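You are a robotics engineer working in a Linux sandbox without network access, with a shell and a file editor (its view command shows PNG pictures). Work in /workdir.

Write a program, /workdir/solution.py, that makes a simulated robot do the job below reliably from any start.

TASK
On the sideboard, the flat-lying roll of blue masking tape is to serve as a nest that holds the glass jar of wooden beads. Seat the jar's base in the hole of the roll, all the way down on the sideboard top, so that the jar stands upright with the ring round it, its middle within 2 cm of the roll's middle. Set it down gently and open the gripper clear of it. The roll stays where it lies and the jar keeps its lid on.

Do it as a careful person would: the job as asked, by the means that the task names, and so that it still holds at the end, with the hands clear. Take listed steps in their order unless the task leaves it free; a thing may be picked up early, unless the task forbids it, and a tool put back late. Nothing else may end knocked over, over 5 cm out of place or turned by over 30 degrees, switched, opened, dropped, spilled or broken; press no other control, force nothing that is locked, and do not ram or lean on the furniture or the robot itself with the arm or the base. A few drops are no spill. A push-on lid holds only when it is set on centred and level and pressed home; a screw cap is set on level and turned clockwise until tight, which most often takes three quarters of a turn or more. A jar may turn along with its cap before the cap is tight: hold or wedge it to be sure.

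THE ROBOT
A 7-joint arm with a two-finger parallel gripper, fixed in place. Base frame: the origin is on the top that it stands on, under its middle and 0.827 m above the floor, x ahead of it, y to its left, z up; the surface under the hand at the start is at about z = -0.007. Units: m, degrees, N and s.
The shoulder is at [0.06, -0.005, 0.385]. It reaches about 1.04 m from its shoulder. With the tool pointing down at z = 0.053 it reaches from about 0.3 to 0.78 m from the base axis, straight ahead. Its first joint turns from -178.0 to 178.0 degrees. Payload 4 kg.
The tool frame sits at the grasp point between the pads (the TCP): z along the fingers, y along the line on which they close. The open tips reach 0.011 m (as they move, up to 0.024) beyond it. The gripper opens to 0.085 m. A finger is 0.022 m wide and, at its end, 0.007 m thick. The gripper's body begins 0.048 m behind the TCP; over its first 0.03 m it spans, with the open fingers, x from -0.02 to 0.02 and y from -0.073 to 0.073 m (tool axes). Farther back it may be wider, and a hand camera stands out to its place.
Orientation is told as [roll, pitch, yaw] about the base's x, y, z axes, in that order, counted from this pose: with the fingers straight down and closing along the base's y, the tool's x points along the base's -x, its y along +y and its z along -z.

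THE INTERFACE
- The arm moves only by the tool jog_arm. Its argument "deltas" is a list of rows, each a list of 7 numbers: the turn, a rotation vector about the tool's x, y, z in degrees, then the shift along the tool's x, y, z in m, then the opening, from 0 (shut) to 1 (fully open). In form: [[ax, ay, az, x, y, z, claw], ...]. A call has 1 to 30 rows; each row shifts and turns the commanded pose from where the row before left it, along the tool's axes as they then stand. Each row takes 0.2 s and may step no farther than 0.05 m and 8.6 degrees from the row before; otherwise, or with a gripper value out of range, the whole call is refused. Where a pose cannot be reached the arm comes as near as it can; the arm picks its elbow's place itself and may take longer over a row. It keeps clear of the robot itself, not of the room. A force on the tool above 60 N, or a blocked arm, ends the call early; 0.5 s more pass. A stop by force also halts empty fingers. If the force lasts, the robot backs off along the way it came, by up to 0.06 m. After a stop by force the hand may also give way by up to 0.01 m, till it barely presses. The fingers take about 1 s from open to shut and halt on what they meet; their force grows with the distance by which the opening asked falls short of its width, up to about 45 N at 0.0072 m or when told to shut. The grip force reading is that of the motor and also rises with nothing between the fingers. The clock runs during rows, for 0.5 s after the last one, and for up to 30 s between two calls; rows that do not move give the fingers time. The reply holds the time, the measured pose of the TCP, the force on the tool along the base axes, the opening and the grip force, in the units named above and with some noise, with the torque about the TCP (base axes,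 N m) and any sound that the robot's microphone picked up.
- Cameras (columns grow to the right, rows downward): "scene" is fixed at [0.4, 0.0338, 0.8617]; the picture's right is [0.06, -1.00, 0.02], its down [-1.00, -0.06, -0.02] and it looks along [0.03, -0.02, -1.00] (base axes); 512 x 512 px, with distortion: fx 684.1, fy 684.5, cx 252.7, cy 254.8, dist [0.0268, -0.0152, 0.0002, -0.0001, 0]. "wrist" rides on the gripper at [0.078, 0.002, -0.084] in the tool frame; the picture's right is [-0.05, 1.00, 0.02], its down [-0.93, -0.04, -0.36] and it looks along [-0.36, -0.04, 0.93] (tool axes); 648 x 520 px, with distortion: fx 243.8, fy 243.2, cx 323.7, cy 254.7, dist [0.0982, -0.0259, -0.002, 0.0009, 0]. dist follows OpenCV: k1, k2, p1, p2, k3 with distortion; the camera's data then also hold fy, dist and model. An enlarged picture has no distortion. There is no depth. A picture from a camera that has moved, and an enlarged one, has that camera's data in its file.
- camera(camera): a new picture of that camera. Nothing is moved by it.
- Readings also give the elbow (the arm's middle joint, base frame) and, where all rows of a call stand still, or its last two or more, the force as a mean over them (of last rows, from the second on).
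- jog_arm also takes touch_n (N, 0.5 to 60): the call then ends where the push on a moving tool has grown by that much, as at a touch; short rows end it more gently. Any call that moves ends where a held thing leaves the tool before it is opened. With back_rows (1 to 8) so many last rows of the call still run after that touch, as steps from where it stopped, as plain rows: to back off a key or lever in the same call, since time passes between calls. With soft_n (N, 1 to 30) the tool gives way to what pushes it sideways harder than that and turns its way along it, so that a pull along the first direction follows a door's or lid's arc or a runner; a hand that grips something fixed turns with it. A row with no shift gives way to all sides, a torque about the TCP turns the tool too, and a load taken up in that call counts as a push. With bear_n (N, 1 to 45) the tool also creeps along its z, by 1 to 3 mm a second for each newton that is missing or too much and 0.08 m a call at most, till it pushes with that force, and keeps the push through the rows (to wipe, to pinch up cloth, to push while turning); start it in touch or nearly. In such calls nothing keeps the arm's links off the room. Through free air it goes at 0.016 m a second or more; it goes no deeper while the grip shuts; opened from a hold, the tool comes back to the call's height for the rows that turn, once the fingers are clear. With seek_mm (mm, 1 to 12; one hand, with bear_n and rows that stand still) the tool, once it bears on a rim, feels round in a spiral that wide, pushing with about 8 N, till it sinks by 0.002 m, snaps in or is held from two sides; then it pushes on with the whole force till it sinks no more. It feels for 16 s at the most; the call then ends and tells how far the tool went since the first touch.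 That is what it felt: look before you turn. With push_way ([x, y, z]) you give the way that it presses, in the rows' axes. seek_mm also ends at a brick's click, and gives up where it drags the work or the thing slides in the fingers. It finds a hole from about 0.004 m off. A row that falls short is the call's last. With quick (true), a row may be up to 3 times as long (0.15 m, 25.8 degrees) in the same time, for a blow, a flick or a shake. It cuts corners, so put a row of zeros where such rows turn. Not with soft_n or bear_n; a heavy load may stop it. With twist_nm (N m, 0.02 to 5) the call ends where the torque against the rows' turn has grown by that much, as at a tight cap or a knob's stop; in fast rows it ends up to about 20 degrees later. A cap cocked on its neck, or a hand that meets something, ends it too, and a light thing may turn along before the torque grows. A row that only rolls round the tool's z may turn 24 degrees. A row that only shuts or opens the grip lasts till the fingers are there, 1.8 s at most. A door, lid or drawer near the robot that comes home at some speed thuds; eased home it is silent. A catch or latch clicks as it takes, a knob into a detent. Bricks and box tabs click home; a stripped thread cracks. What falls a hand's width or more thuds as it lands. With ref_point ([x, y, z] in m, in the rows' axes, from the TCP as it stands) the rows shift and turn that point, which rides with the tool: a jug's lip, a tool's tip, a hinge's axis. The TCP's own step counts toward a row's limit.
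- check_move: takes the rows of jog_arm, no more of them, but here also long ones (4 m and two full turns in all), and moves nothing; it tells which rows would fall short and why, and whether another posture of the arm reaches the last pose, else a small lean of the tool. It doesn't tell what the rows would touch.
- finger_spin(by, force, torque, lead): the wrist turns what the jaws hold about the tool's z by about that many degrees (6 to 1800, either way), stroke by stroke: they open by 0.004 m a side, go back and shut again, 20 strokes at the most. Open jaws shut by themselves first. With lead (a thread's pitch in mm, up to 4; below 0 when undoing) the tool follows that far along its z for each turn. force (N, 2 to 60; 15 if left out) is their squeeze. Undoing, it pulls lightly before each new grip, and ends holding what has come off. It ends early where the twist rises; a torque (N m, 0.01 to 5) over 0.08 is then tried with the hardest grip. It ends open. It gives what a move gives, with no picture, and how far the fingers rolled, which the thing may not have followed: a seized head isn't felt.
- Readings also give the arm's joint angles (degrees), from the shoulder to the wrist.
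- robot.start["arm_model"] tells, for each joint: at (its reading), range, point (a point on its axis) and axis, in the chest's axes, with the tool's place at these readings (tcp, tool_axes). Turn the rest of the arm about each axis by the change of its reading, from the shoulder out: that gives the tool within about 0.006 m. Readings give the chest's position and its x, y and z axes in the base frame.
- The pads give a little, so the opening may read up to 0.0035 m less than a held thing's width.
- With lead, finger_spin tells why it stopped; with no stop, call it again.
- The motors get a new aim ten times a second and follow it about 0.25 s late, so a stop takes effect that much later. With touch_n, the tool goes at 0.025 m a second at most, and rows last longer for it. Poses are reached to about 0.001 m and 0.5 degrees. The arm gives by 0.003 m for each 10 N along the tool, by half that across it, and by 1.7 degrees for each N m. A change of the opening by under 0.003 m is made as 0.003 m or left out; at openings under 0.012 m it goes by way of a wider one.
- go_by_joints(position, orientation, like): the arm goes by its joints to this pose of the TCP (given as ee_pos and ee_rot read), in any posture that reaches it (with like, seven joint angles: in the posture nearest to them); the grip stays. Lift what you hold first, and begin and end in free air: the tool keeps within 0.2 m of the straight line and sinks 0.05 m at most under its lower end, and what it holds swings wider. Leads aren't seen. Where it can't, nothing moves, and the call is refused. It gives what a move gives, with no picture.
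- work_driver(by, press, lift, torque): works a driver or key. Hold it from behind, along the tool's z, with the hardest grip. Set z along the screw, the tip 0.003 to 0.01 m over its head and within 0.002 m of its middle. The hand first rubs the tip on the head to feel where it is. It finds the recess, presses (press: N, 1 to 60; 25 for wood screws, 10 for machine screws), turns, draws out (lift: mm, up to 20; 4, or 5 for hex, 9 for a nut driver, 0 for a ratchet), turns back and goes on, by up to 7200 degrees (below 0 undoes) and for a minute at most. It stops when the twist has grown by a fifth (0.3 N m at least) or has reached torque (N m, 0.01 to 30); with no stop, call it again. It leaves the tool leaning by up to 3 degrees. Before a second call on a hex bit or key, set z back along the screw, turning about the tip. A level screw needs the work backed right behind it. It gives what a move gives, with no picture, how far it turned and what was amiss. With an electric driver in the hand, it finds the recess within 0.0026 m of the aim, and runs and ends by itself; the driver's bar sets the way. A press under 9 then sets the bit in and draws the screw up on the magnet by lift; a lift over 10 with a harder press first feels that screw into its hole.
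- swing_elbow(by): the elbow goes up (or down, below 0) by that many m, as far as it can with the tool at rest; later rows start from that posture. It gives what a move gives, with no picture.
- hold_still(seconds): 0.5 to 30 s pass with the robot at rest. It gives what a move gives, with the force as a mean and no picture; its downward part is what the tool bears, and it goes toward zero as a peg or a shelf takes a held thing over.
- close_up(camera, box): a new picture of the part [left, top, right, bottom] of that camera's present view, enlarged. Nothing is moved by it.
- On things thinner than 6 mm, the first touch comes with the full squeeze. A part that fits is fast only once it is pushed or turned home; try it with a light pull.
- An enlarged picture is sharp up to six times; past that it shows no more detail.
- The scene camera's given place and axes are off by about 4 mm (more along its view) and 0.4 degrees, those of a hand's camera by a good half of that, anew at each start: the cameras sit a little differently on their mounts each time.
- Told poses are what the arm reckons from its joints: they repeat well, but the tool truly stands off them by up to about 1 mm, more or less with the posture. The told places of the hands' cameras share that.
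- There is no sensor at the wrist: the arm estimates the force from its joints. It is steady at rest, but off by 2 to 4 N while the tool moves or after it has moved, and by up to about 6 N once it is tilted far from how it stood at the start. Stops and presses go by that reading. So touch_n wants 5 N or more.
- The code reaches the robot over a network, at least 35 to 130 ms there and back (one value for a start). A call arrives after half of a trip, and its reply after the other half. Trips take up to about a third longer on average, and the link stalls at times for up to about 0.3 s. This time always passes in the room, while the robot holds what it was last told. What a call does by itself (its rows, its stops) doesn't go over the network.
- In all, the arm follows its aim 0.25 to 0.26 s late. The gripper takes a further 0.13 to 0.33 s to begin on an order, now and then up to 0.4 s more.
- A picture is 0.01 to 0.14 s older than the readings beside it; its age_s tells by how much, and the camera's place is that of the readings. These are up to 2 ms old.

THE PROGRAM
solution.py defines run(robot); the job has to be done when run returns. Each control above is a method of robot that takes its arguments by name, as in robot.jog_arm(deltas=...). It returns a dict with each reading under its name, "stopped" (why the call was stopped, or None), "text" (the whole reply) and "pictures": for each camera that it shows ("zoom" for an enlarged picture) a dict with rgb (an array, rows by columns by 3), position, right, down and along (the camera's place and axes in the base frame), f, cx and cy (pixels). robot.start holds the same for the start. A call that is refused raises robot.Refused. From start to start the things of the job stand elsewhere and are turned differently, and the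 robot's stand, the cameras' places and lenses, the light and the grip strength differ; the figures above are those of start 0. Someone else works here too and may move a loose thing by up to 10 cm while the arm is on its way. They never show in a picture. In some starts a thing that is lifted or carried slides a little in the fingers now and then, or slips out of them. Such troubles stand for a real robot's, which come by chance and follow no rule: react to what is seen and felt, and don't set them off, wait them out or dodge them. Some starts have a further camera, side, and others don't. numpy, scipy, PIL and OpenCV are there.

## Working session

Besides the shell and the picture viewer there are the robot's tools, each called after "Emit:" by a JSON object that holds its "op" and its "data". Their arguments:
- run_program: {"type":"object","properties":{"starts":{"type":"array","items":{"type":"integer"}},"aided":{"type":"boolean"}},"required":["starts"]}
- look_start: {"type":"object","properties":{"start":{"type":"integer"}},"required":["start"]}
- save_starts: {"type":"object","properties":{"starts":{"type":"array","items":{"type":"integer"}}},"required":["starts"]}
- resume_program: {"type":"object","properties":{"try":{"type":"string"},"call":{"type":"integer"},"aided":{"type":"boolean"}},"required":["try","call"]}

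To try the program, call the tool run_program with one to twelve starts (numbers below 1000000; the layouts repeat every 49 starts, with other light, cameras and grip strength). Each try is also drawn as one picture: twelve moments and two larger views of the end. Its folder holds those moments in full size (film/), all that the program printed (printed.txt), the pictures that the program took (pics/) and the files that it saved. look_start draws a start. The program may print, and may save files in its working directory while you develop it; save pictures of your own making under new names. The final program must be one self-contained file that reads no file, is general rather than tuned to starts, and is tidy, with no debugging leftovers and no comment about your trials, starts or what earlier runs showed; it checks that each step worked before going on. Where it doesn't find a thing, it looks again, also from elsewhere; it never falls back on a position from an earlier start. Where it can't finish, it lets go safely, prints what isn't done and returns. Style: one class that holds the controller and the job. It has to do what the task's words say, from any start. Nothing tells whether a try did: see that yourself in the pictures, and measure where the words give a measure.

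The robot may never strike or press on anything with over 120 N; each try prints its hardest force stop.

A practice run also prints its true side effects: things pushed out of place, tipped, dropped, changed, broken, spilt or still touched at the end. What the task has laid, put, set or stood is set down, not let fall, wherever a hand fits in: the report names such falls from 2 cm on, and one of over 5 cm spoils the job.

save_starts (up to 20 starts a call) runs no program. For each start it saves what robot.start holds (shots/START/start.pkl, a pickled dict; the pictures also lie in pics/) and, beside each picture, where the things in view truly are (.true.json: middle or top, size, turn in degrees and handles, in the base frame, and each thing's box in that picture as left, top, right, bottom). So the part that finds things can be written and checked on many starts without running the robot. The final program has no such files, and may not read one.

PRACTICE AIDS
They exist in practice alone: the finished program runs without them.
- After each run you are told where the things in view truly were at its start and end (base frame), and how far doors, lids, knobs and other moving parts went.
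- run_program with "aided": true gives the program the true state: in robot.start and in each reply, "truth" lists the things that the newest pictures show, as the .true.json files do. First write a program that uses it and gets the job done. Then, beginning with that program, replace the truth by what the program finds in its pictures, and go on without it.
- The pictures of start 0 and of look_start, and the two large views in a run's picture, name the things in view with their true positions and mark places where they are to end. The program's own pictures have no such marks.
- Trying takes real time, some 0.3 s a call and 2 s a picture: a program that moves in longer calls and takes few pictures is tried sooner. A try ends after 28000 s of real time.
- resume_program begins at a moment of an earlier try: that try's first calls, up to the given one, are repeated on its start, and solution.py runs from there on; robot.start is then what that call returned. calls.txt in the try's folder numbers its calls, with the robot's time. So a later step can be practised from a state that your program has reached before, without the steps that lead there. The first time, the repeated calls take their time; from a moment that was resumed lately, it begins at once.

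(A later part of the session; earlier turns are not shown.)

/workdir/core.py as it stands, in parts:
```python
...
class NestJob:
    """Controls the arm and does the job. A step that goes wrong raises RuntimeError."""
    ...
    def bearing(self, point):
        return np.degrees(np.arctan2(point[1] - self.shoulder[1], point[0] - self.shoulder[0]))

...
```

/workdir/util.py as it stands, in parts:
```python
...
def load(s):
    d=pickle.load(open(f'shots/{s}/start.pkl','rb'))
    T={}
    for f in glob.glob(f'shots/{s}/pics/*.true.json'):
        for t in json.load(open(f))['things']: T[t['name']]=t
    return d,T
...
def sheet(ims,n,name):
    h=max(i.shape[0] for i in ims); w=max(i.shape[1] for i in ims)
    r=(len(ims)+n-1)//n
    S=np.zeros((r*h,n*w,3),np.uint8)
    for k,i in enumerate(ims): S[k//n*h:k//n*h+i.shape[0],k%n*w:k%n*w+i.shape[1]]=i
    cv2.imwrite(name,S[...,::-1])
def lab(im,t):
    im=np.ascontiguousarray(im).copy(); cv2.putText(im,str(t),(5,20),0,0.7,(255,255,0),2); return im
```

```bash
cd /workdir && python - <<'E'
import pickle, numpy as np
for d in ('014_start5','015_start24','014_start9','015_start27'):
    L=pickle.load(open(f'runs/{d}/log.pkl','rb')); print(d)
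    for i,(t,r,l,T) in enumerate(L[:6]):
        print(' ',i,t[-30:],l['t'],l['ee_pos'],l['ee_rot'],l['joint angles'],l['wrist_force'],l['elbow'],r.get('stopped'))
    print(L[1][1]['text'][:600]); print(L[0][1]['arm_model']['range'])
E
```

```text
014_start5
  0 start 0.0 [0.3275, -0.1854, 0.1873] [0.0, 0.0, 0.0] [-8.0, 26.4, 35.6, 127.5, -27.9, 33.7, -115.6] [0.0, 0.0, 0.0] [0.248, -0.0329, 0.76] None
  1 rise/move 1.1 [0.3269, -0.1847, 0.2025] [0.0, -0.1, 0.0] [-5.8, 24.2, 37.9, 126.8, -25.2, 36.3, -118.0] [0.1, 0.9, -0.6] [0.235, -0.025, 0.7669] stopped in row 3: the arm was blocked; the commanded pose is now the measured one
  2 tock/locate/survey/travel/move 4.7 [0.6788, -0.0038, 0.299] [0.2, 0.1, 34.2] [11.1, 49.1, 29.1, 54.0, -22.0, 81.6, -133.4] [-0.2, 0.6, -1.2] [0.3751, 0.0559, 0.6579] None
  3 ake_stock/locate/survey/travel 15.0 [0.6789, -0.0035, 0.3004] [-0.2, 0.0, -123.0] [-1.2, 47.7, -1.8, 53.1, 1.3, 79.4, 56.8] [-0.5, -0.1, -1.0] [0.3709, -0.0121, 0.6678] None
  4 take_stock/locate/survey/look 15.0 [0.6789, -0.0035, 0.3004] [-0.2, 0.0, -123.0] [-1.2, 47.7, -1.8, 53.1, 1.3, 79.4, 56.8] [-0.5, -0.1, -1.0] [0.3709, -0.0121, 0.6678] None
  5 ake_stock/locate/survey/travel 16.2 [0.6927, -0.0682, 0.2994] [-0.3, 0.0, -123.0] [-7.0, 50.9, -1.9, 46.8, 1.3, 82.6, 62.7] [0.9, 0.0, -0.9] [0.3831, -0.0449, 0.651] None
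t: 1.1
ee_pos: [0.3269, -0.1847, 0.2025]
ee_rot: [0.0, -0.1, 0.0]
wrist_force: [0.1, 0.9, -0.6]
torque: [-0.03, -0.01, 0.02]
grip_width: 0.0853
grasp_force: 0.1
joint angles: [-5.8, 24.2, 37.9, 126.8, -25.2, 36.3, -118.0]
elbow: [0.235, -0.025, 0.7669]
joints allow a turn about the tool's z of: [110.0, -360.0]
the forearm leant on something, up to 57 N
chest position: [-0.0, -0.0, 0.3849]
chest axes: [[1.0, 0.0, 0.0], [0.0, 1.0, 0.0], [0.0, 0.0, 1.0]]
stops so far: 1
stopped in row 3: the arm was blocked; the commanded pose is now the measured one
[[-175.0, 175.0], [-126.0, 126.0], [-175.0, 175.0], [2.0, 145.0], [-175.0, 175.0], [-117.0, 117.0], [-175.0, 175.0]]
015_start24
  0 start 0.0 [0.3556, -0.1226, 0.1904] [0.0, 0.0, 0.0] [17.1, 30.6, 54.4, 128.6, -40.3, 39.8, -113.7] [0.0, 0.0, 0.0] [0.2709, 0.0569, 0.7438] None
  1 rise/move 1.1 [0.3531, -0.1202, 0.2068] [0.1, 0.3, 0.2] [20.0, 28.5, 57.6, 127.9, -36.6, 42.3, -116.9] [2.2, 1.3, 1.2] [0.256, 0.063, 0.7521] stopped in row 3: the arm was blocked; the commanded pose is now the measured one
  2 tock/locate/survey/travel/move 4.8 [0.6193, 0.2153, 0.2986] [0.1, 0.4, 43.3] [39.6, 49.0, 44.0, 60.2, -31.8, 82.0, -138.8] [0.3, 1.4, 1.9] [0.311, 0.1991, 0.6571] None
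  3 ake_stock/locate/survey/travel 15.4 [0.619, 0.2154, 0.3003] [-0.1, -0.2, -101.7] [21.0, 44.5, -0.1, 59.3, 0.2, 76.4, 57.2] [0.5, -0.1, 0.0] [0.3371, 0.101, 0.6852] None
  4 take_stock/locate/survey/look 15.4 [0.619, 0.2154, 0.3003] [-0.1, -0.2, -101.7] [21.0, 44.5, -0.1, 59.3, 0.2, 76.4, 57.2] [0.5, -0.1, 0.0] [0.3371, 0.101, 0.6852] None
  5 ake_stock/locate/survey/travel 16.6 [0.6547, 0.1612, 0.2992] [-0.1, 0.2, -101.7] [14.7, 47.1, -0.4, 54.3, 0.1, 78.6, 63.3] [0.0, 0.7, -0.7] [0.3591, 0.0729, 0.6709] None
t: 1.1
ee_pos: [0.3531, -0.1202, 0.2068]
ee_rot: [0.1, 0.3, 0.2]
wrist_force: [2.2, 1.3, 1.2]
torque: [-0.04, 0.32, 0.11]
grip_width: 0.0852
grasp_force: 0.1
joint angles: [20.0, 28.5, 57.6, 127.9, -36.6, 42.3, -116.9]
elbow: [0.256, 0.063, 0.7521]
joints allow a turn about the tool's z of: [100.0, -360.0]
the forearm leant on something, up to 24 N
chest position: [-0.0002, -0.0, 0.3848]
chest axes: [[1.0, 0.0, 0.0], [0.0, 1.0, 0.0], [0.0, 0.0, 1.0]]
stops so far: 1
stopped in row 3: the arm was blocked; the commanded pose is now the measured one
[[-175.0, 175.0], [-126.0, 126.0], [-175.0, 175.0], [2.0, 145.0], [-175.0, 175.0], [-117.0, 117.0], [-175.0, 175.0]]
014_start9
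  0 start 0.0 [0.3529, -0.2946, 0.1963] [0.0, 0.0, 0.0] [-41.9, 30.5, 4.8, 109.7, -3.8, 39.9, -131.0] [0.0, 0.0, 0.0] [0.2159, -0.147, 0.7469] None
  1 rise/move 1.2 [0.3527, -0.2949, 0.24] [0.0, 0.0, 0.0] [-41.1, 25.9, 5.9, 107.0, -3.5, 47.2, -131.2] [0.6, -1.1, -1.5] [0.1951, -0.125, 0.763] None
  2 tock/locate/survey/travel/move 5.0 [0.6781, -0.0299, 0.3] [0.1, 0.4, 42.4] [-5.0, 48.1, -5.7, 52.6, 4.6, 79.8, -137.2] [0.2, -1.5, -1.0] [0.3709, -0.0331, 0.666] None
  3 ake_stock/locate/survey/travel 15.5 [0.6782, -0.03, 0.2997] [0.2, 0.0, -125.8] [-3.6, 47.5, -1.8, 53.6, 1.4, 78.8, 56.3] [1.1, 0.1, -0.5] [0.3689, -0.0248, 0.669] None
  4 take_stock/locate/survey/look 15.5 [0.6782, -0.03, 0.2997] [0.2, 0.0, -125.8] [-3.6, 47.5, -1.8, 53.6, 1.4, 78.8, 56.3] [1.1, 0.1, -0.5] [0.3689, -0.0248, 0.669] None
  5 ake_stock/locate/survey/travel 17.6 [0.6889, -0.0945, 0.301] [0.1, -0.1, -125.3] [-9.3, 50.5, -1.9, 47.3, 1.6, 82.2, 62.5] [0.9, 0.1, -1.4] [0.3791, -0.058, 0.653] None
t: 1.2
ee_pos: [0.3527, -0.2949, 0.24]
ee_rot: [0.0, 0.0, 0.0]
wrist_force: [0.6, -1.1, -1.5]
torque: [0.24, -0.04, -0.13]
grip_width: 0.0851
grasp_force: 0.0
joint angles: [-41.1, 25.9, 5.9, 107.0, -3.5, 47.2, -131.2]
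elbow: [0.1951, -0.125, 0.763]
joints allow a turn about the tool's z of: [100.0, -360.0]
chest position: [-0.0001, 0.0001, 0.3847]
chest axes: [[1.0, 0.0, 0.0], [0.0, 1.0, 0.0], [0.0, 0.0, 1.0]]
[[-175.0, 175.0], [-126.0, 126.0], [-175.0, 175.0], [2.0, 145.0], [-175.0, 175.0], [-117.0, 117.0], [-175.0, 175.0]]
015_start27
  0 start 0.0 [0.618, 0.0593, 0.222] [0.0, -0.1, -0.1] [-20.2, 56.0, -56.0, 75.6, 46.3, 71.9, 142.5] [0.0, 0.0, 0.0] [0.3821, -0.1269, 0.6249] None
  1 rise/move 1.3 [0.6179, 0.0593, 0.2401] [0.0, -0.1, -0.1] [-20.2, 54.7, -56.6, 74.3, 45.2, 73.9, 143.4] [0.1, 0.5, -0.9] [0.3771, -0.1249, 0.6322] None
  2 ake_stock/locate/survey/travel 5.1 [0.6809, 0.0541, 0.3002] [0.0, -0.1, -27.8] [4.6, 48.2, -0.8, 52.1, 0.6, 79.7, 147.1] [-0.1, 0.6, -1.2] [0.373, 0.0201, 0.6649] None
  3 take_stock/locate/survey/look 5.1 [0.6809, 0.0541, 0.3002] [0.0, -0.1, -27.8] [4.6, 48.2, -0.8, 52.1, 0.6, 79.7, 147.1] [-0.1, 0.6, -1.2] [0.373, 0.0201, 0.6649] None
  4 ake_stock/locate/survey/travel 6.3 [0.6998, -0.0079, 0.2993] [0.1, 0.0, -27.7] [-1.3, 51.3, -1.3, 45.9, 0.9, 82.8, 152.6] [-0.4, 1.0, 0.7] [0.388, -0.0127, 0.648] None
  5 take_stock/locate/survey/look 6.3 [0.6998, -0.0079, 0.2993] [0.1, 0.0, -27.7] [-1.3, 51.3, -1.3, 45.9, 0.9, 82.8, 152.6] [-0.4, 1.0, 0.7] [0.388, -0.0127, 0.648] None
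t: 1.3
ee_pos: [0.6179, 0.0593, 0.2401]
ee_rot: [0.0, -0.1, -0.1]
wrist_force: [0.1, 0.5, -0.9]
torque: [-0.05, -0.04, -0.05]
grip_width: 0.0853
grasp_force: 0.2
joint angles: [-20.2, 54.7, -56.6, 74.3, 45.2, 73.9, 143.4]
elbow: [0.3771, -0.1249, 0.6322]
joints allow a turn about the tool's z of: [360.0, -40.0]
chest position: [0.0, -0.0, 0.3847]
chest axes: [[1.0, 0.0, 0.0], [0.0, 1.0, 0.0], [0.0, 0.0, 1.0]]
[[-175.0, 175.0], [-126.0, 126.0], [-175.0, 175.0], [2.0, 145.0], [-175.0, 175.0], [-117.0, 117.0], [-175.0, 175.0]]
```

View /workdir/runs/014_start5/film.png

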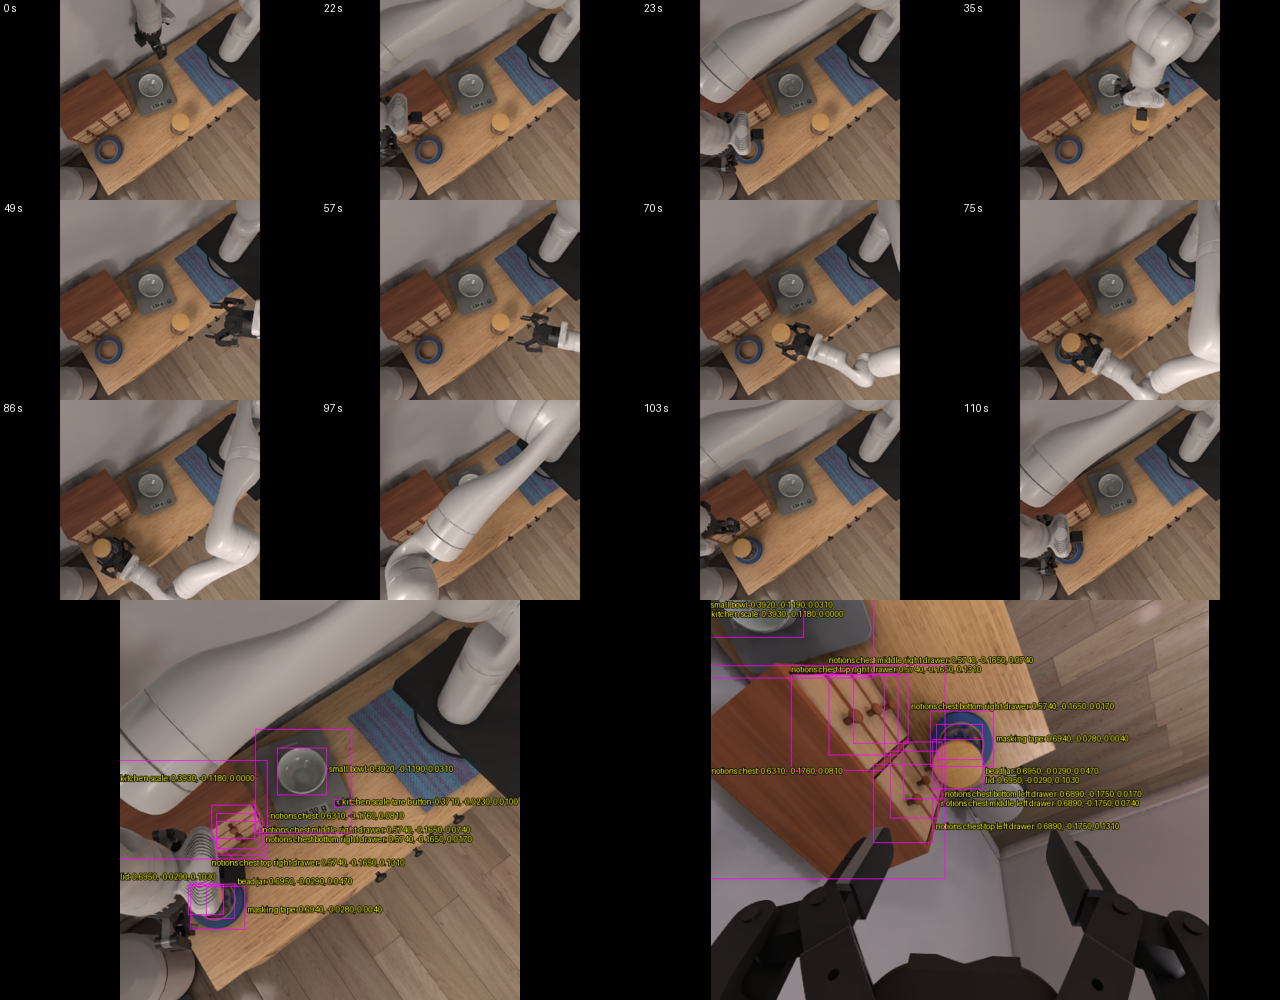

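```bash
cd /workdir && cat > t12.py <<'E'
import pickle, numpy as np, glob, sys, re, collections
known=('t:','ee_pos','ee_rot','wrist_force','torque','grip_width','grasp_force','joint angles','elbow','joints allow','chest','stops so far')
C=collections.Counter()
for f in sorted(glob.glob('runs/*/log.pkl')) if len(sys.argv)<2 else [d+'/log.pkl' for d in sys.argv[1:]]:
    try: L=pickle.load(open(f,'rb'))
    except Exception as e: continue
    for i,e in enumerate(L):
        try: t,r,l,T=e
        except Exception: break
        for line in (r.get('text') or '').split('\n'):
            if line and not line.startswith(known):
                C[re.sub(r'[-\d.]+','#',line)[:90]]+=1
                if 'leant' in line or 'blocked' in line or 'sound' in line: print(f,i,t[-30:],l['ee_pos'],l['joint angles'],line)
for k,v in C.most_common(40): print(v,k)
E
python t12.py
```

```text
runs/005_start31/log.pkl 93 locate/survey/go/move [0.4077, 0.454, 0.3088] [33.2, 45.4, -41.6, 67.0, 29.9, 76.7, 127.8] the upper arm leant on something, up to 67 N
runs/005_start31/log.pkl 93 locate/survey/go/move [0.4077, 0.454, 0.3088] [33.2, 45.4, -41.6, 67.0, 29.9, 76.7, 127.8] stopped in row 13: the arm was blocked (upper arm on something outside); the commanded pose is now the measured one
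runs/005_start31/log.pkl 122 locate/go/move [0.3831, 0.2499, 0.3075] [14.9, 22.4, -30.6, 101.6, 12.8, 59.0, 87.0] the upper arm leant on something, up to 56 N
runs/005_start31/log.pkl 122 locate/go/move [0.3831, 0.2499, 0.3075] [14.9, 22.4, -30.6, 101.6, 12.8, 59.0, 87.0] stopped in row 9: the arm was blocked (upper arm on something outside); the commanded pose is now the measured one
runs/005_start31/log.pkl 131 locate/survey/go/move [0.4138, 0.4482, 0.3024] [31.7, 46.5, -42.8, 66.9, 30.5, 77.0, 129.7] the upper arm leant on something, up to 19 N
runs/005_start31/log.pkl 133 locate/survey/go/move [0.3549, 0.4733, 0.3] [37.4, 45.2, -42.7, 70.0, 29.9, 75.6, 122.3] the upper arm leant on something, up to 19 N
runs/005_start31/log.pkl 143 locate/go/move [0.3854, 0.2792, 0.3006] [22.8, 24.4, -25.0, 98.8, 12.0, 58.9, 83.9] the upper arm leant on something, up to 34 N
runs/005_start31/log.pkl 143 locate/go/move [0.3854, 0.2792, 0.3006] [22.8, 24.4, -25.0, 98.8, 12.0, 58.9, 83.9] stopped in row 6: the arm was blocked (upper arm on something outside); the commanded pose is now the measured one
runs/005_start31/log.pkl 172 locate/go/move [0.3977, 0.2045, 0.3015] [12.8, 20.4, -23.5, 104.3, 8.8, 57.3, 91.9] the forearm leant on something, up to 60 N
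runs/005_start31/log.pkl 172 locate/go/move [0.3977, 0.2045, 0.3015] [12.8, 20.4, -23.5, 104.3, 8.8, 57.3, 91.9] stopped in row 9: the arm was blocked; the commanded pose is now the measured one
runs/005_start31/log.pkl 173 back_out/let_go/set_claw [0.3978, 0.2047, 0.3015] [12.8, 20.4, -23.5, 104.3, 8.8, 57.3, 91.9] the forearm leant on something, up to 10 N
runs/005_start31/log.pkl 177 locate/survey/go/move [0.3584, 0.4734, 0.2996] [48.3, 40.3, -18.2, 69.9, 12.4, 71.9, 44.1] the forearm leant on something, up to 9 N
runs/005_start31/log.pkl 193 locate/go/move [0.4145, 0.2317, 0.3011] [15.0, 23.7, -24.7, 99.7, 11.1, 58.6, 87.0] the upper arm leant on something, up to 19 N
runs/005_start31/log.pkl 193 locate/go/move [0.4145, 0.2317, 0.3011] [15.0, 23.7, -24.7, 99.7, 11.1, 58.6, 87.0] stopped in row 7: the arm was blocked (upper arm on something outside); the commanded pose is now the measured one
runs/005_start31/log.pkl 194 back_out/let_go/set_claw [0.4148, 0.2314, 0.3011] [15.1, 23.7, -24.7, 99.6, 11.2, 58.6, 86.9] the upper arm leant on something, up to 12 N
runs/005_start31/log.pkl 198 locate/survey/go/move [0.3568, 0.4744, 0.2988] [47.9, 40.4, -19.3, 70.2, 13.1, 71.6, 43.7] the upper arm leant on something, up to 10 N
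runs/005_start31/log.pkl 214 locate/go/move [0.4102, 0.2377, 0.2999] [15.8, 24.0, -25.4, 99.7, 11.8, 58.6, 86.8] the upper arm leant on something, up to 17 N
runs/005_start31/log.pkl 214 locate/go/move [0.4102, 0.2377, 0.2999] [15.8, 24.0, -25.4, 99.7, 11.8, 58.6, 86.8] stopped in row 7: the arm was blocked (upper arm on something outside); the commanded pose is now the measured one
runs/005_start31/log.pkl 215 back_out/let_go/set_claw [0.4103, 0.2381, 0.2999] [15.9, 24.0, -25.4, 99.7, 11.8, 58.6, 86.6] the upper arm leant on something, up to 8 N
runs/014_start5/log.pkl 1 rise/move [0.3269, -0.1847, 0.2025] [-5.8, 24.2, 37.9, 126.8, -25.2, 36.3, -118.0] the forearm leant on something, up to 57 N
runs/014_start5/log.pkl 1 rise/move [0.3269, -0.1847, 0.2025] [-5.8, 24.2, 37.9, 126.8, -25.2, 36.3, -118.0] stopped in row 3: the arm was blocked; the commanded pose is now the measured one
runs/015_start24/log.pkl 1 rise/move [0.3531, -0.1202, 0.2068] [20.0, 28.5, 57.6, 127.9, -36.6, 42.3, -116.9] the forearm leant on something, up to 24 N
runs/015_start24/log.pkl 1 rise/move [0.3531, -0.1202, 0.2068] [20.0, 28.5, 57.6, 127.9, -36.6, 42.3, -116.9] stopped in row 3: the arm was blocked; the commanded pose is now the measured one
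runs/015_start24/log.pkl 2 tock/locate/survey/travel/move [0.6193, 0.2153, 0.2986] [39.6, 49.0, 44.0, 60.2, -31.8, 82.0, -138.8] the forearm leant on something, up to 6 N
1509 taken
109 mean force: [#, #, #]
56 hardest press of base, trunk or arm so far: # N
40 stopped in row #: the force on the tool changed by as much as was asked; the commanded pos
38 every row is in reach
10 the upper arm leant on something, up to # N
6 out of reach, approached as far as the arm can: row # (row #: the arm would meet the robot
6 the forearm leant on something, up to # N
5 stopped in row #: the arm was blocked (upper arm on something outside); the commanded pose
3 stopped in row #: the arm was blocked; the commanded pose is now the measured one
2 out of reach, approached as far as the arm can: row # (row #: joint # at its end (# is at 
1 heard: pop
1 would fall short: row # (row #: joint # at its end (# is at the shoulder); short by # m an
```

```bash
cd /workdir && cat util.py && python - <<'E'
import pickle, numpy as np, json, glob
for s in range(35):
    st=pickle.load(open(f'shots/{s}/start.pkl','rb'))
    T={}
    for f in glob.glob(f'shots/{s}/**/*.true.json',recursive=True):
        j=json.load(open(f))
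        for t in (j['things'] if isinstance(j,dict) else j): T[t['name']]=t
    print(s,st['ee_pos'],np.round(st['joint angles']).astype(int),np.round(st['elbow'],2),{k:np.round(v['position'],2).tolist() for k,v in st['pictures'].items() if k!='wrist'},[k for k in T if not any(w in k for w in ('notions','kitchen','bead','lid','masking','bowl','cloth','sideboard'))])
E
```

```text
import pickle, json, glob, os, numpy as np, cv2
def load(s):
    d=pickle.load(open(f'shots/{s}/start.pkl','rb'))
    T={}
    for f in glob.glob(f'shots/{s}/pics/*.true.json'):
        for t in json.load(open(f))['things']: T[t['name']]=t
    return d,T
def starts(): return sorted(int(x) for x in os.listdir('shots'))
def sheet(ims,n,name):
    h=max(i.shape[0] for i in ims); w=max(i.shape[1] for i in ims)
    r=(len(ims)+n-1)//n
    S=np.zeros((r*h,n*w,3),np.uint8)
    for k,i in enumerate(ims): S[k//n*h:k//n*h+i.shape[0],k%n*w:k%n*w+i.shape[1]]=i
    cv2.imwrite(name,S[...,::-1])
def lab(im,t):
    im=np.ascontiguousarray(im).copy(); cv2.putText(im,str(t),(5,20),0,0.7,(255,255,0),2); return im
0 [0.5081, -0.1935, 0.3241] [  -1   31   37   86  -19   70 -140] [ 0.28 -0.01  0.74] {'scene': [0.4, 0.03, 0.86]} []
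1 [0.4252, 0.1734, 0.2944] [ -2  25 -37 103  17  58 138] [ 0.23 -0.01  0.77] {'scene': [0.58, 0.75, 0.5], 'side': [0.49, -0.04, 0.95]} []
2 [0.4797, -0.2554, 0.3186] [ -16   30   24   85  -13   68 -138] [ 0.26 -0.07  0.75] {'scene': [0.22, 0.15, 0.91], 'side': [0.7, -0.23, 0.91]} []
3 [0.4699, -0.2723, 0.3187] [ -20   30   22   85  -11   68 -136] [ 0.26 -0.08  0.75] {'scene': [0.25, 0.1, 0.9], 'side': [0.77, 0.19, 1.22]} []
4 [0.3865, -0.2502, 0.2299] [ -28   27   14  109   -9   46 -134] [ 0.23 -0.09  0.76] {'scene': [0.13, 0.67, 0.46], 'side': [0.48, 0.18, 1.01]} []
5 [0.3275, -0.1854, 0.1873] [  -8   26   36  128  -28   34 -116] [ 0.25 -0.03  0.76] {'scene': [0.59, 0.16, 0.89], 'side': [0.07, 0.08, 1.22]} []
6 [0.5362, 0.0858, 0.2755] [-21  42 -53  89  35  67 140] [ 0.31 -0.1   0.7 ] {'scene': [0.54, 0.12, 1.31]} []
7 [0.4955, 0.1284, 0.2944] [-13  34 -47  94  27  64 140] [ 0.28 -0.06  0.74] {'scene': [-0.07, 0.72, 0.31], 'side': [0.21, 0.22, 1.28]} []
8 [0.2183, 0.4796, 0.2861] [ 65  33 -10  85   6  63 103] [0.16 0.2  0.74] {'scene': [0.42, 0.45, 0.91], 'side': [1.01, 0.94, 1.39]} []
9 [0.3529, -0.2946, 0.1963] [ -42   30    5  110   -4   40 -131] [ 0.22 -0.15  0.75] {'scene': [0.61, 0.65, 0.33], 'side': [0.38, 0.2, 0.93]} []
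10 [0.4966, 0.2348, 0.2228] [ 14  39 -24  91  18  54 137] [0.31 0.06 0.72] {'scene': [0.59, 0.22, 0.88]} []
11 [0.4338, 0.1854, 0.3013] [  0  26 -37 100  17  60 137] [ 0.24 -0.01  0.77] {'scene': [0.67, -0.06, 0.86], 'side': [1.03, 0.43, 1.03]} []
12 [0.4151, 0.2105, 0.3033] [ 10  23 -28 101  12  59 137] [0.22 0.02 0.77] {'scene': [0.65, 0.0, 0.85]} []
13 [0.4458, 0.221, 0.2797] [ 12  28 -26  97  14  58 137] [0.26 0.04 0.76] {'scene': [0.66, -0.06, 0.85], 'side': [0.67, 0.45, 1.17]} []
14 [0.5735, 0.1144, 0.2737] [-15  47 -54  80  38  72 139] [ 0.35 -0.09  0.68] {'scene': [0.23, 0.24, 0.85], 'side': [0.72, -0.18, 1.17]} []
15 [0.4294, 0.2613, 0.2429] [ 22  31 -19  99  12  52 134] [0.26 0.08 0.74] {'scene': [0.32, -0.11, 0.87]} []
16 [0.5421, 0.3072, 0.2472] [ 24  44 -17  72  13  65 139] [0.33 0.11 0.69] {'scene': [0.42, -0.02, 0.95]} []
17 [0.5084, 0.312, 0.3167] [ 25  38 -18  72  12  72 137] [0.29 0.1  0.72] {'scene': [0.4, -0.01, 0.9]} []
18 [0.5647, -0.1028, 0.3237] [  17   38   51   80  -30   76 -144] [0.31 0.07 0.71] {'scene': [0.07, 0.76, 0.39], 'side': [0.43, 0.25, 0.98]} []
19 [0.5269, 0.2803, 0.2875] [ 20  39 -19  75  13  68 140] [0.31 0.09 0.71] {'scene': [0.46, 0.05, 0.95]} []
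20 [0.4788, 0.1945, 0.3023] [  1  31 -36  92  20  64 138] [ 0.27 -0.    0.75] {'scene': [0.41, 0.04, 0.89]} []
21 [0.1003, -0.5319, 0.2213] [-84  40   3  84  -2  56 -92] [ 0.08 -0.27  0.71] {'scene': [0.34, -0.38, 0.97], 'side': [-0.12, -0.78, 1.29]} []
22 [0.4527, 0.1629, 0.2233] [  1  33 -32 105  22  48 137] [ 0.29 -0.    0.74] {'scene': [0.44, 0.02, 0.91], 'side': [0.99, -0.23, 1.04]} ['wound bobbin']
23 [0.4302, 0.1848, 0.3197] [  0  24 -36  99  15  63 139] [ 0.22 -0.    0.77] {'scene': [0.55, 0.02, 0.9]} []
24 [0.3556, -0.1226, 0.1904] [  17   31   54  129  -40   40 -114] [0.27 0.06 0.74] {'scene': [0.63, 0.05, 0.9], 'side': [0.12, 0.15, 1.24]} []
25 [0.5196, -0.1032, 0.3012] [  20   34   53   92  -29   68 -141] [0.29 0.07 0.73] {'scene': [0.52, -0.02, 0.89], 'side': [0.84, 0.54, 1.0]} []
26 [0.4512, 0.1391, 0.2149] [ -5  34 -35 108  26  47 136] [ 0.29 -0.02  0.74] {'scene': [0.22, 0.11, 0.9], 'side': [-0.09, 0.86, 1.36]} []
27 [0.618, 0.0593, 0.222] [-20  56 -56  76  46  72 142] [ 0.38 -0.13  0.62] {'scene': [0.49, 0.26, 1.3]} []
28 [0.5409, -0.1447, 0.3059] [  10   36   46   85  -27   70 -141] [0.31 0.04 0.72] {'scene': [0.32, 0.2, 0.89]} []
29 [0.4966, -0.2209, 0.3156] [  -5   31   36   86  -19   68 -137] [ 0.28 -0.02  0.74] {'scene': [0.25, 0.09, 0.87], 'side': [0.82, 0.12, 1.2]} []
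30 [0.5348, 0.1887, 0.3019] [  0  38 -38  81  24  69 140] [ 0.31 -0.01  0.72] {'scene': [1.44, 0.57, 0.46], 'side': [0.45, 0.26, 0.97]} []
31 [0.4296, 0.2813, 0.2742] [ 30  29 -10  94   6  57 138] [0.24 0.1  0.75] {'scene': [-0.43, 0.56, 0.49], 'side': [0.03, 0.2, 0.95]} []
32 [0.2137, 0.4998, 0.2301] [ 68  39  -9  85   7  56 102] [0.17 0.24 0.71] {'scene': [0.4, 0.45, 0.84], 'side': [-0.1, 0.17, 1.14]} []
33 [0.3458, 0.3392, 0.218] [ 46  31  -6 103   4  46 126] [0.22 0.15 0.74] {'scene': [0.56, 0.12, 0.97]} []
34 [0.534, -0.1023, 0.295] [  15   34   44   90  -25   66 -146] [0.29 0.05 0.73] {'scene': [0.58, 0.18, 0.83]} []
```

```bash
cd /workdir && python - <<'E'
import pickle, numpy as np, glob
for f in sorted(glob.glob('runs/*/log.pkl')):
    try: L=pickle.load(open(f,'rb'))
    except Exception as e: continue
    prev=None
    for i,e in enumerate(L):
        try: t,r,l,T=e
        except Exception: break
        for line in (r.get('text') or '').split('\n'):
            if 'hardest' in line and line!=prev: print(f,i,t[-30:],line); prev=line
            if 'out of reach' in line or 'heard' in line: print(f,i,t[-30:],l['ee_pos'],l['joint angles'],line[:300])
E
python - <<'E'
from util import *
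ims=[]
for s in (5,24,4,9):
    d,T=load(s)
    for c,p in d['pictures'].items(): ims.append(lab(cv2.resize(p['rgb'],(520,int(520*p['rgb'].shape[0]/p['rgb'].shape[1]))),f'{s} {c}'))
sheet(ims,3,'pics/a.png')
E
```

```text
runs/004_start4/log.pkl 29 move [0.844 0.024 0.143] 71.8 [0.7926, 0.0314, 0.142] [2.0, 84.4, -30.9, 2.3, 30.9, 93.3, 70.2] out of reach, approached as far as the arm can: row 11 (row 11: joint 4 at its end (1 is at the shoulder); short by 0.014 m and 0.0 degrees)
runs/004_start4/log.pkl 35 ve [0.7924 0.0301 0.181 ] 71.8 [0.7904, 0.03, 0.1638] [2.0, 82.7, -27.9, 2.2, 27.8, 95.1, 68.7] out of reach, approached as far as the arm can: row 3 (row 3: joint 4 at its end (1 is at the shoulder); short by 0.018 m and 0.0 degrees)
runs/005_start10/log.pkl 126 locate/go/move [0.06, 0.1902, 0.298] [17.6, -15.3, -56.4, 134.6, -15.2, 54.9, 144.6] out of reach, approached as far as the arm can: row 17 (row 17: the arm would meet the robot's body; short by 0.015 m and 1.0 degrees)
runs/005_start10/log.pkl 161 locate/survey/go/move [-0.1398, 0.2093, 0.3022] [75.3, 52.3, -106.2, 121.2, 50.6, 82.2, 17.8] out of reach, approached as far as the arm can: row 5 (row 5: the arm would meet the robot's body; short by 0.035 m and 7.0 degrees)
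runs/005_start10/log.pkl 165 locate/survey/go/move [-0.1397, 0.2094, 0.3021] [75.4, 52.3, -106.1, 121.2, 50.6, 82.3, 17.9] out of reach, approached as far as the arm can: row 1 (row 1: the arm would meet the robot's body; short by 0.037 m and 7.0 degrees)
runs/005_start10/log.pkl 169 locate/survey/go/move [-0.1397, 0.2094, 0.3021] [75.4, 52.3, -106.1, 121.2, 50.6, 82.3, 17.9] out of reach, approached as far as the arm can: row 1 (row 1: the arm would meet the robot's body; short by 0.037 m and 7.0 degrees)
runs/005_start17/log.pkl 185 locate/go/move [0.0723, 0.1707, 0.2992] [55.0, -11.6, -24.4, 137.3, -5.8, 53.4, 96.4] out of reach, approached as far as the arm can: row 17 (row 17: the arm would meet the robot's body; short by 0.034 m and 7.0 degrees)
runs/005_start17/log.pkl 220 locate/survey/go/move [-0.1339, 0.2409, 0.3006] [69.2, 37.8, -90.4, 117.9, 41.4, 68.4, 49.7] out of reach, approached as far as the arm can: row 4 (row 4: the arm would meet the robot's body; short by 0.019 m and 2.0 degrees)
runs/005_start31/log.pkl 93 locate/survey/go/move hardest press of base, trunk or arm so far: 67 N
runs/007_start10/log.pkl 28 seat/carry/keep_aloft/go/move [0.6204, 0.1097, 0.1392] [25.7, 56.4, 14.9, 69.9, 2.0, 61.6, 63.5] heard: pop
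```

View /workdir/pics/a.png

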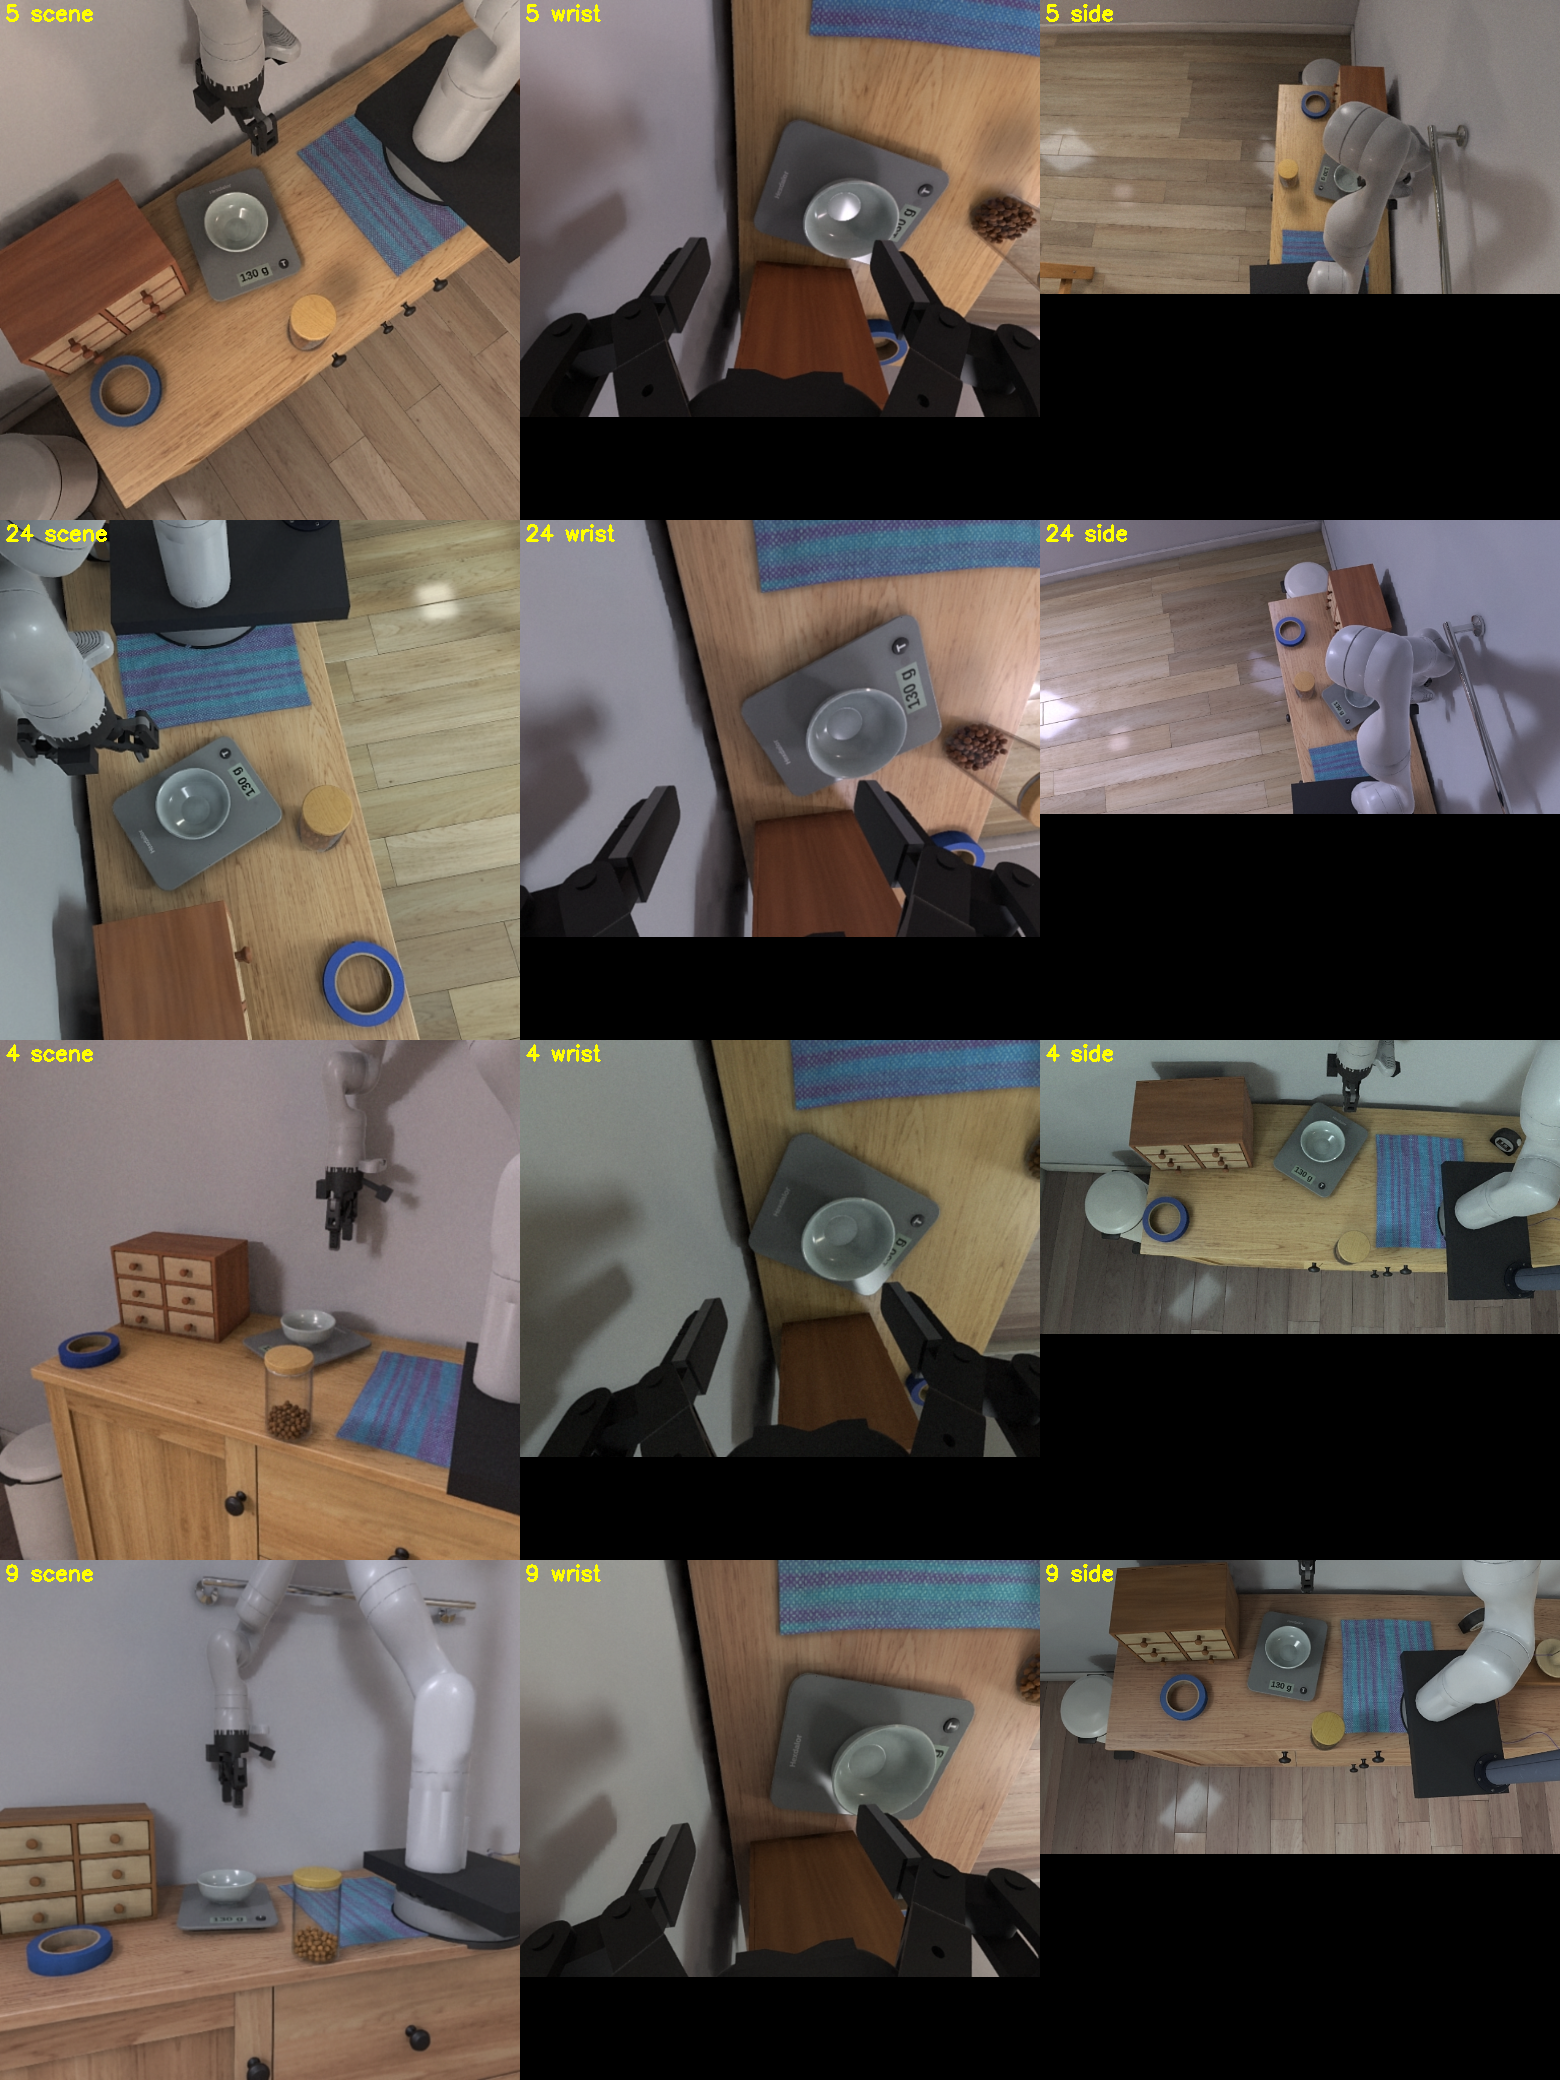

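```bash
cd /workdir && cat rp.py && python - <<'E'
from util import *
import core
class R:
    Refused=KeyError
for s in range(35):
    d,T=load(s); r=R(); r.start=d; j=core.NestJob(r)
    sb=T.get('sideboard top')
    g=lambda n: np.round(T[n]['centre'][:2],2).tolist() if n in T else None
    print(s,'work',np.round(j.work[:2],2),'b',round(j.bearing(j.work)),'start b',round(j.bearing(j.place)),'jar',g('bead jar'),'roll',g('masking tape'),{k:v for k,v in sb.items() if k in('top','centre','size','yaw','turn')} if sb else None)
print(sb)
E
```

```text
from util import *
from core import *
import types,time,sys
np.set_printoptions(precision=2,suppress=True,linewidth=200)
def wview(j,L,i):
    j.state=L[i][2]; j.adopt_measured_pose(); j.tilt=L[i][3]['_est']['lean']; return j.prepare('wrist',L[i][1]['pictures']['wrist'])
def surveyed(d):
    """job after the two last surveys before the first pick"""
    L=pickle.load(open(d+'/log.pkl','rb')); j=NestJob(types.SimpleNamespace(start=L[0][1]))
    end=next((i for i,e in enumerate(L) if 'pick_up' in e[0] or 'let_go' in e[0]))
    idx=[i for i in range(end) if L[i][0].endswith('survey/look')][-8:]; T=L[end][3]
    it=iter(idx); j.travel=lambda *a:None; j.look=lambda:wview(j,L,next(it))
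    assert j.survey('roll',T['masking tape']['centre']) and j.survey('jar',T['bead jar']['centre'])
    return j,L,T
0 work [0.42 0.01] b 2 start b -23 jar [0.54, -0.03] roll [0.52, 0.08] {'top': [0.144, -0.104, -0.007], 'size': [1.373, 0.418], 'yaw': -177.0}
1 work [0.39 0.07] b 11 start b 25 jar [0.37, 0.12] roll [0.68, -0.0] {'top': [0.121, -0.074, -0.005], 'size': [1.427, 0.435], 'yaw': 180.0}
2 work [ 0.5  -0.05] b -6 start b -31 jar [0.41, 0.03] roll None {'top': [0.165, -0.088, -0.008], 'size': [1.296, 0.394], 'yaw': 176.0}
3 work [ 0.42 -0.1 ] b -16 start b -34 jar [0.43, -0.01] roll None {'top': [0.147, -0.111, -0.001], 'size': [1.282, 0.39], 'yaw': 177.0}
4 work [ 0.49 -0.1 ] b -13 start b -37 jar [0.36, 0.09] roll None {'top': [0.164, -0.098, -0.004], 'size': [1.428, 0.435], 'yaw': 179.0}
5 work [ 0.39 -0.06] b -11 start b -35 jar [0.42, 0.08] roll [0.69, -0.03] {'top': [0.117, -0.037, -0.008], 'size': [1.277, 0.389], 'yaw': 175.0}
6 work [0.4 0.1] b 16 start b 10 jar [0.38, 0.09] roll [0.7, 0.13] {'top': [0.19, -0.063, -0.005], 'size': [1.389, 0.423], 'yaw': -176.0}
7 work [0.42 0.06] b 9 start b 16 jar [0.34, 0.13] roll [0.64, 0.14] {'top': [0.188, -0.058, -0.005], 'size': [1.414, 0.431], 'yaw': -176.0}
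8 work [0.38 0.33] b 45 start b 72 jar [0.38, 0.41] roll [0.56, 0.48] {'top': [0.157, 0.058, -0.009], 'size': [1.279, 0.389], 'yaw': -139.0}
9 work [ 0.37 -0.04] b -8 start b -45 jar [0.32, 0.06] roll [0.68, -0.06] {'top': [0.143, -0.127, -0.005], 'size': [1.409, 0.429], 'yaw': 178.0}
10 work [ 0.54 -0.01] b -1 start b 28 jar [0.62, 0.11] roll [0.71, -0.01] {'top': [0.16, -0.084, -0.002], 'size': [1.379, 0.42], 'yaw': -178.0}
11 work [0.45 0.04] b 6 start b 26 jar [0.55, 0.03] roll [0.69, -0.04] {'top': [0.144, -0.087, -0.003], 'size': [1.3, 0.396], 'yaw': 175.0}
12 work [0.33 0.17] b 32 start b 31 jar [0.4, 0.13] roll [0.62, 0.16] {'top': [0.159, -0.052, -0.008], 'size': [1.373, 0.418], 'yaw': -173.0}
13 work [0.38 0.12] b 21 start b 30 jar [0.46, 0.12] roll [0.64, 0.03] {'top': [0.12, -0.058, -0.001], 'size': [1.304, 0.397], 'yaw': -178.0}
14 work [ 0.41 -0.02] b -3 start b 13 jar [0.43, 0.06] roll [0.58, -0.06] {'top': [0.159, -0.091, -0.005], 'size': [1.285, 0.391], 'yaw': 176.0}
15 work [0.35 0.08] b 15 start b 35 jar [0.38, 0.03] roll [0.53, 0.02] {'top': [0.131, -0.115, -0.004], 'size': [1.384, 0.421], 'yaw': 179.0}
16 work [0.44 0.04] b 7 start b 33 jar [0.3, -0.01] roll [0.58, 0.06] {'top': [0.104, -0.039, -0.008], 'size': [1.391, 0.423], 'yaw': 175.0}
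17 work [0.45 0.01] b 1 start b 35 jar [0.49, -0.06] roll [0.62, 0.07] {'top': [0.114, -0.041, 0.0], 'size': [1.386, 0.422], 'yaw': 179.0}
18 work [0.42 0.03] b 5 start b -12 jar [0.32, 0.13] roll [0.75, 0.04] {'top': [0.108, -0.038, -0.007], 'size': [1.411, 0.43], 'yaw': -179.0}
19 work [ 0.46 -0.01] b -1 start b 31 jar [0.47, 0.01] roll [0.68, -0.04] {'top': [0.172, -0.095, -0.005], 'size': [1.39, 0.423], 'yaw': 179.0}
20 work [0.38 0.08] b 14 start b 25 jar [0.42, 0.13] roll [0.58, 0.06] {'top': [0.119, -0.033, -0.001], 'size': [1.246, 0.379], 'yaw': -178.0}
21 work [ 0.01 -0.51] b -96 start b -86 jar [0.06, -0.26] roll [0.08, -0.72] None
22 work [ 0.39 -0.01] b -2 start b 23 jar [0.43, 0.06] roll [0.61, -0.04] {'top': [0.16, -0.077, -0.001], 'size': [1.288, 0.392], 'yaw': 176.0}
23 work [0.36 0.08] b 15 start b 27 jar [0.41, 0.15] roll [0.64, 0.06] {'top': [0.115, -0.057, -0.008], 'size': [1.386, 0.422], 'yaw': -174.0}
24 work [0.5  0.12] b 15 start b -23 jar [0.42, 0.15] roll None {'top': [0.138, -0.014, -0.003], 'size': [1.26, 0.384], 'yaw': -174.0}
25 work [0.47 0.12] b 16 start b -13 jar [0.44, 0.08] roll [0.6, 0.11] {'top': [0.141, -0.055, -0.009], 'size': [1.307, 0.398], 'yaw': -176.0}
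26 work [0.36 0.02] b 3 start b 20 jar [0.3, 0.08] roll [0.51, 0.04] {'top': [0.142, -0.067, -0.009], 'size': [1.233, 0.376], 'yaw': 174.0}
27 work [ 0.53 -0.04] b -4 start b 6 jar [0.33, -0.03] roll [0.72, 0.03] {'top': [0.157, -0.103, -0.009], 'size': [1.254, 0.382], 'yaw': 178.0}
28 work [ 0.35 -0.12] b -23 start b -17 jar [0.35, 0.04] roll [0.58, -0.06] {'top': [0.108, -0.1, -0.001], 'size': [1.246, 0.379], 'yaw': 174.0}
29 work [ 0.42 -0.07] b -12 start b -27 jar [0.47, 0.02] roll [0.72, -0.05] {'top': [0.136, -0.106, -0.006], 'size': [1.235, 0.376], 'yaw': 176.0}
30 work [ 0.45 -0.03] b -5 start b 22 jar [0.39, 0.06] roll [0.75, -0.03] {'top': [0.117, -0.116, -0.005], 'size': [1.414, 0.431], 'yaw': -178.0}
31 work [0.23 0.27] b 58 start b 37 jar [0.1, 0.27] roll [0.37, 0.46] None
32 work [0.17 0.39] b 74 start b 73 jar [0.29, 0.44] roll [0.32, 0.55] None
33 work [ 0.43 -0.01] b -2 start b 50 jar [0.31, 0.06] roll None {'top': [0.122, -0.088, -0.004], 'size': [1.302, 0.397], 'yaw': 179.0}
34 work [ 0.51 -0.  ] b 0 start b -12 jar [0.63, 0.15] roll [0.68, 0.03] {'top': [0.158, -0.056, -0.003], 'size': [1.394, 0.424], 'yaw': -177.0}
{'name': 'sideboard top', 'top': [0.158, -0.056, -0.003], 'size': [1.394, 0.424], 'yaw': -177.0}
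```

```bash
cd /workdir && python - <<'E'
from util import *
def frame(T):
    sb=T['sideboard top']; a=np.radians(sb['yaw']+180); ex=np.array([np.cos(a),np.sin(a),0]); ey=np.array([-ex[1],ex[0],0])
    o=np.array(sb['top'])-ey*sb['size'][1]/2
    return o,np.array([ex,ey,[0,0,1]]),sb['size'][0]
def ray(p,u,v):
    k=p['rgb'].shape[1]/520
    K=np.array([[p['f'],0,p['cx']],[0,p.get('fy',p['f']),p['cy']],[0,0,1]])
    x,y=cv2.undistortPoints(np.array([[[u*k,v*k]]]),K,np.array(p.get('dist',np.zeros(5))))[0,0]
    return np.array(p['position']),x*np.array(p['right'])+y*np.array(p['down'])+np.array(p['along'])
for s,c,fl,pts in ((5,'side',(423,135),[(392,127),(406,290)]),(24,'side',(438,107),[(407,103),(464,290)]),(9,'scene',(207,37),[(197,24),(475,45)])):
    d,T=load(s); o,A,Ln=frame(T); p=d['pictures'][c]
    e,r=ray(p,*fl); e=A@(e-o); r=A@r; F=e+r*(-0.02-e[1])/r[1]; print(s,Ln,'flange',F.round(3),(F/Ln).round(3))
    for q in pts:
        _,r=ray(p,*q); r=A@r; P=e+r*(F[2]-e[2])/r[2]; print('   rail',P.round(3),(P/Ln).round(3))
    print('  tcp',(A@(d['ee_pos']-o)).round(3),'elbow',(A@(d['elbow']-o)).round(3))
E
```

```text
5 1.277 flange [ 0.227 -0.02   0.576] [ 0.178 -0.016  0.451]
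   rail [0.242 0.043 0.576] [0.19  0.034 0.451]
   rail [-0.069  0.044  0.576] [-0.054  0.035  0.451]
  tcp [0.223 0.065 0.195] elbow [0.13  0.21  0.768]
24 1.26 flange [ 0.221 -0.02   0.569] [ 0.176 -0.016  0.452]
   rail [0.241 0.04  0.569] [0.192 0.032 0.452]
   rail [-0.118  0.043  0.569] [-0.093  0.034  0.452]
  tcp [0.205 0.061 0.193] elbow [0.14  0.249 0.747]
9 1.409 flange [ 0.248 -0.02   0.628] [ 0.176 -0.014  0.446]
   rail [0.281 0.054 0.628] [0.2   0.038 0.446]
   rail [-0.345  0.079  0.628] [-0.245  0.056  0.446]
  tcp [0.216 0.054 0.201] elbow [0.074 0.197 0.752]
```

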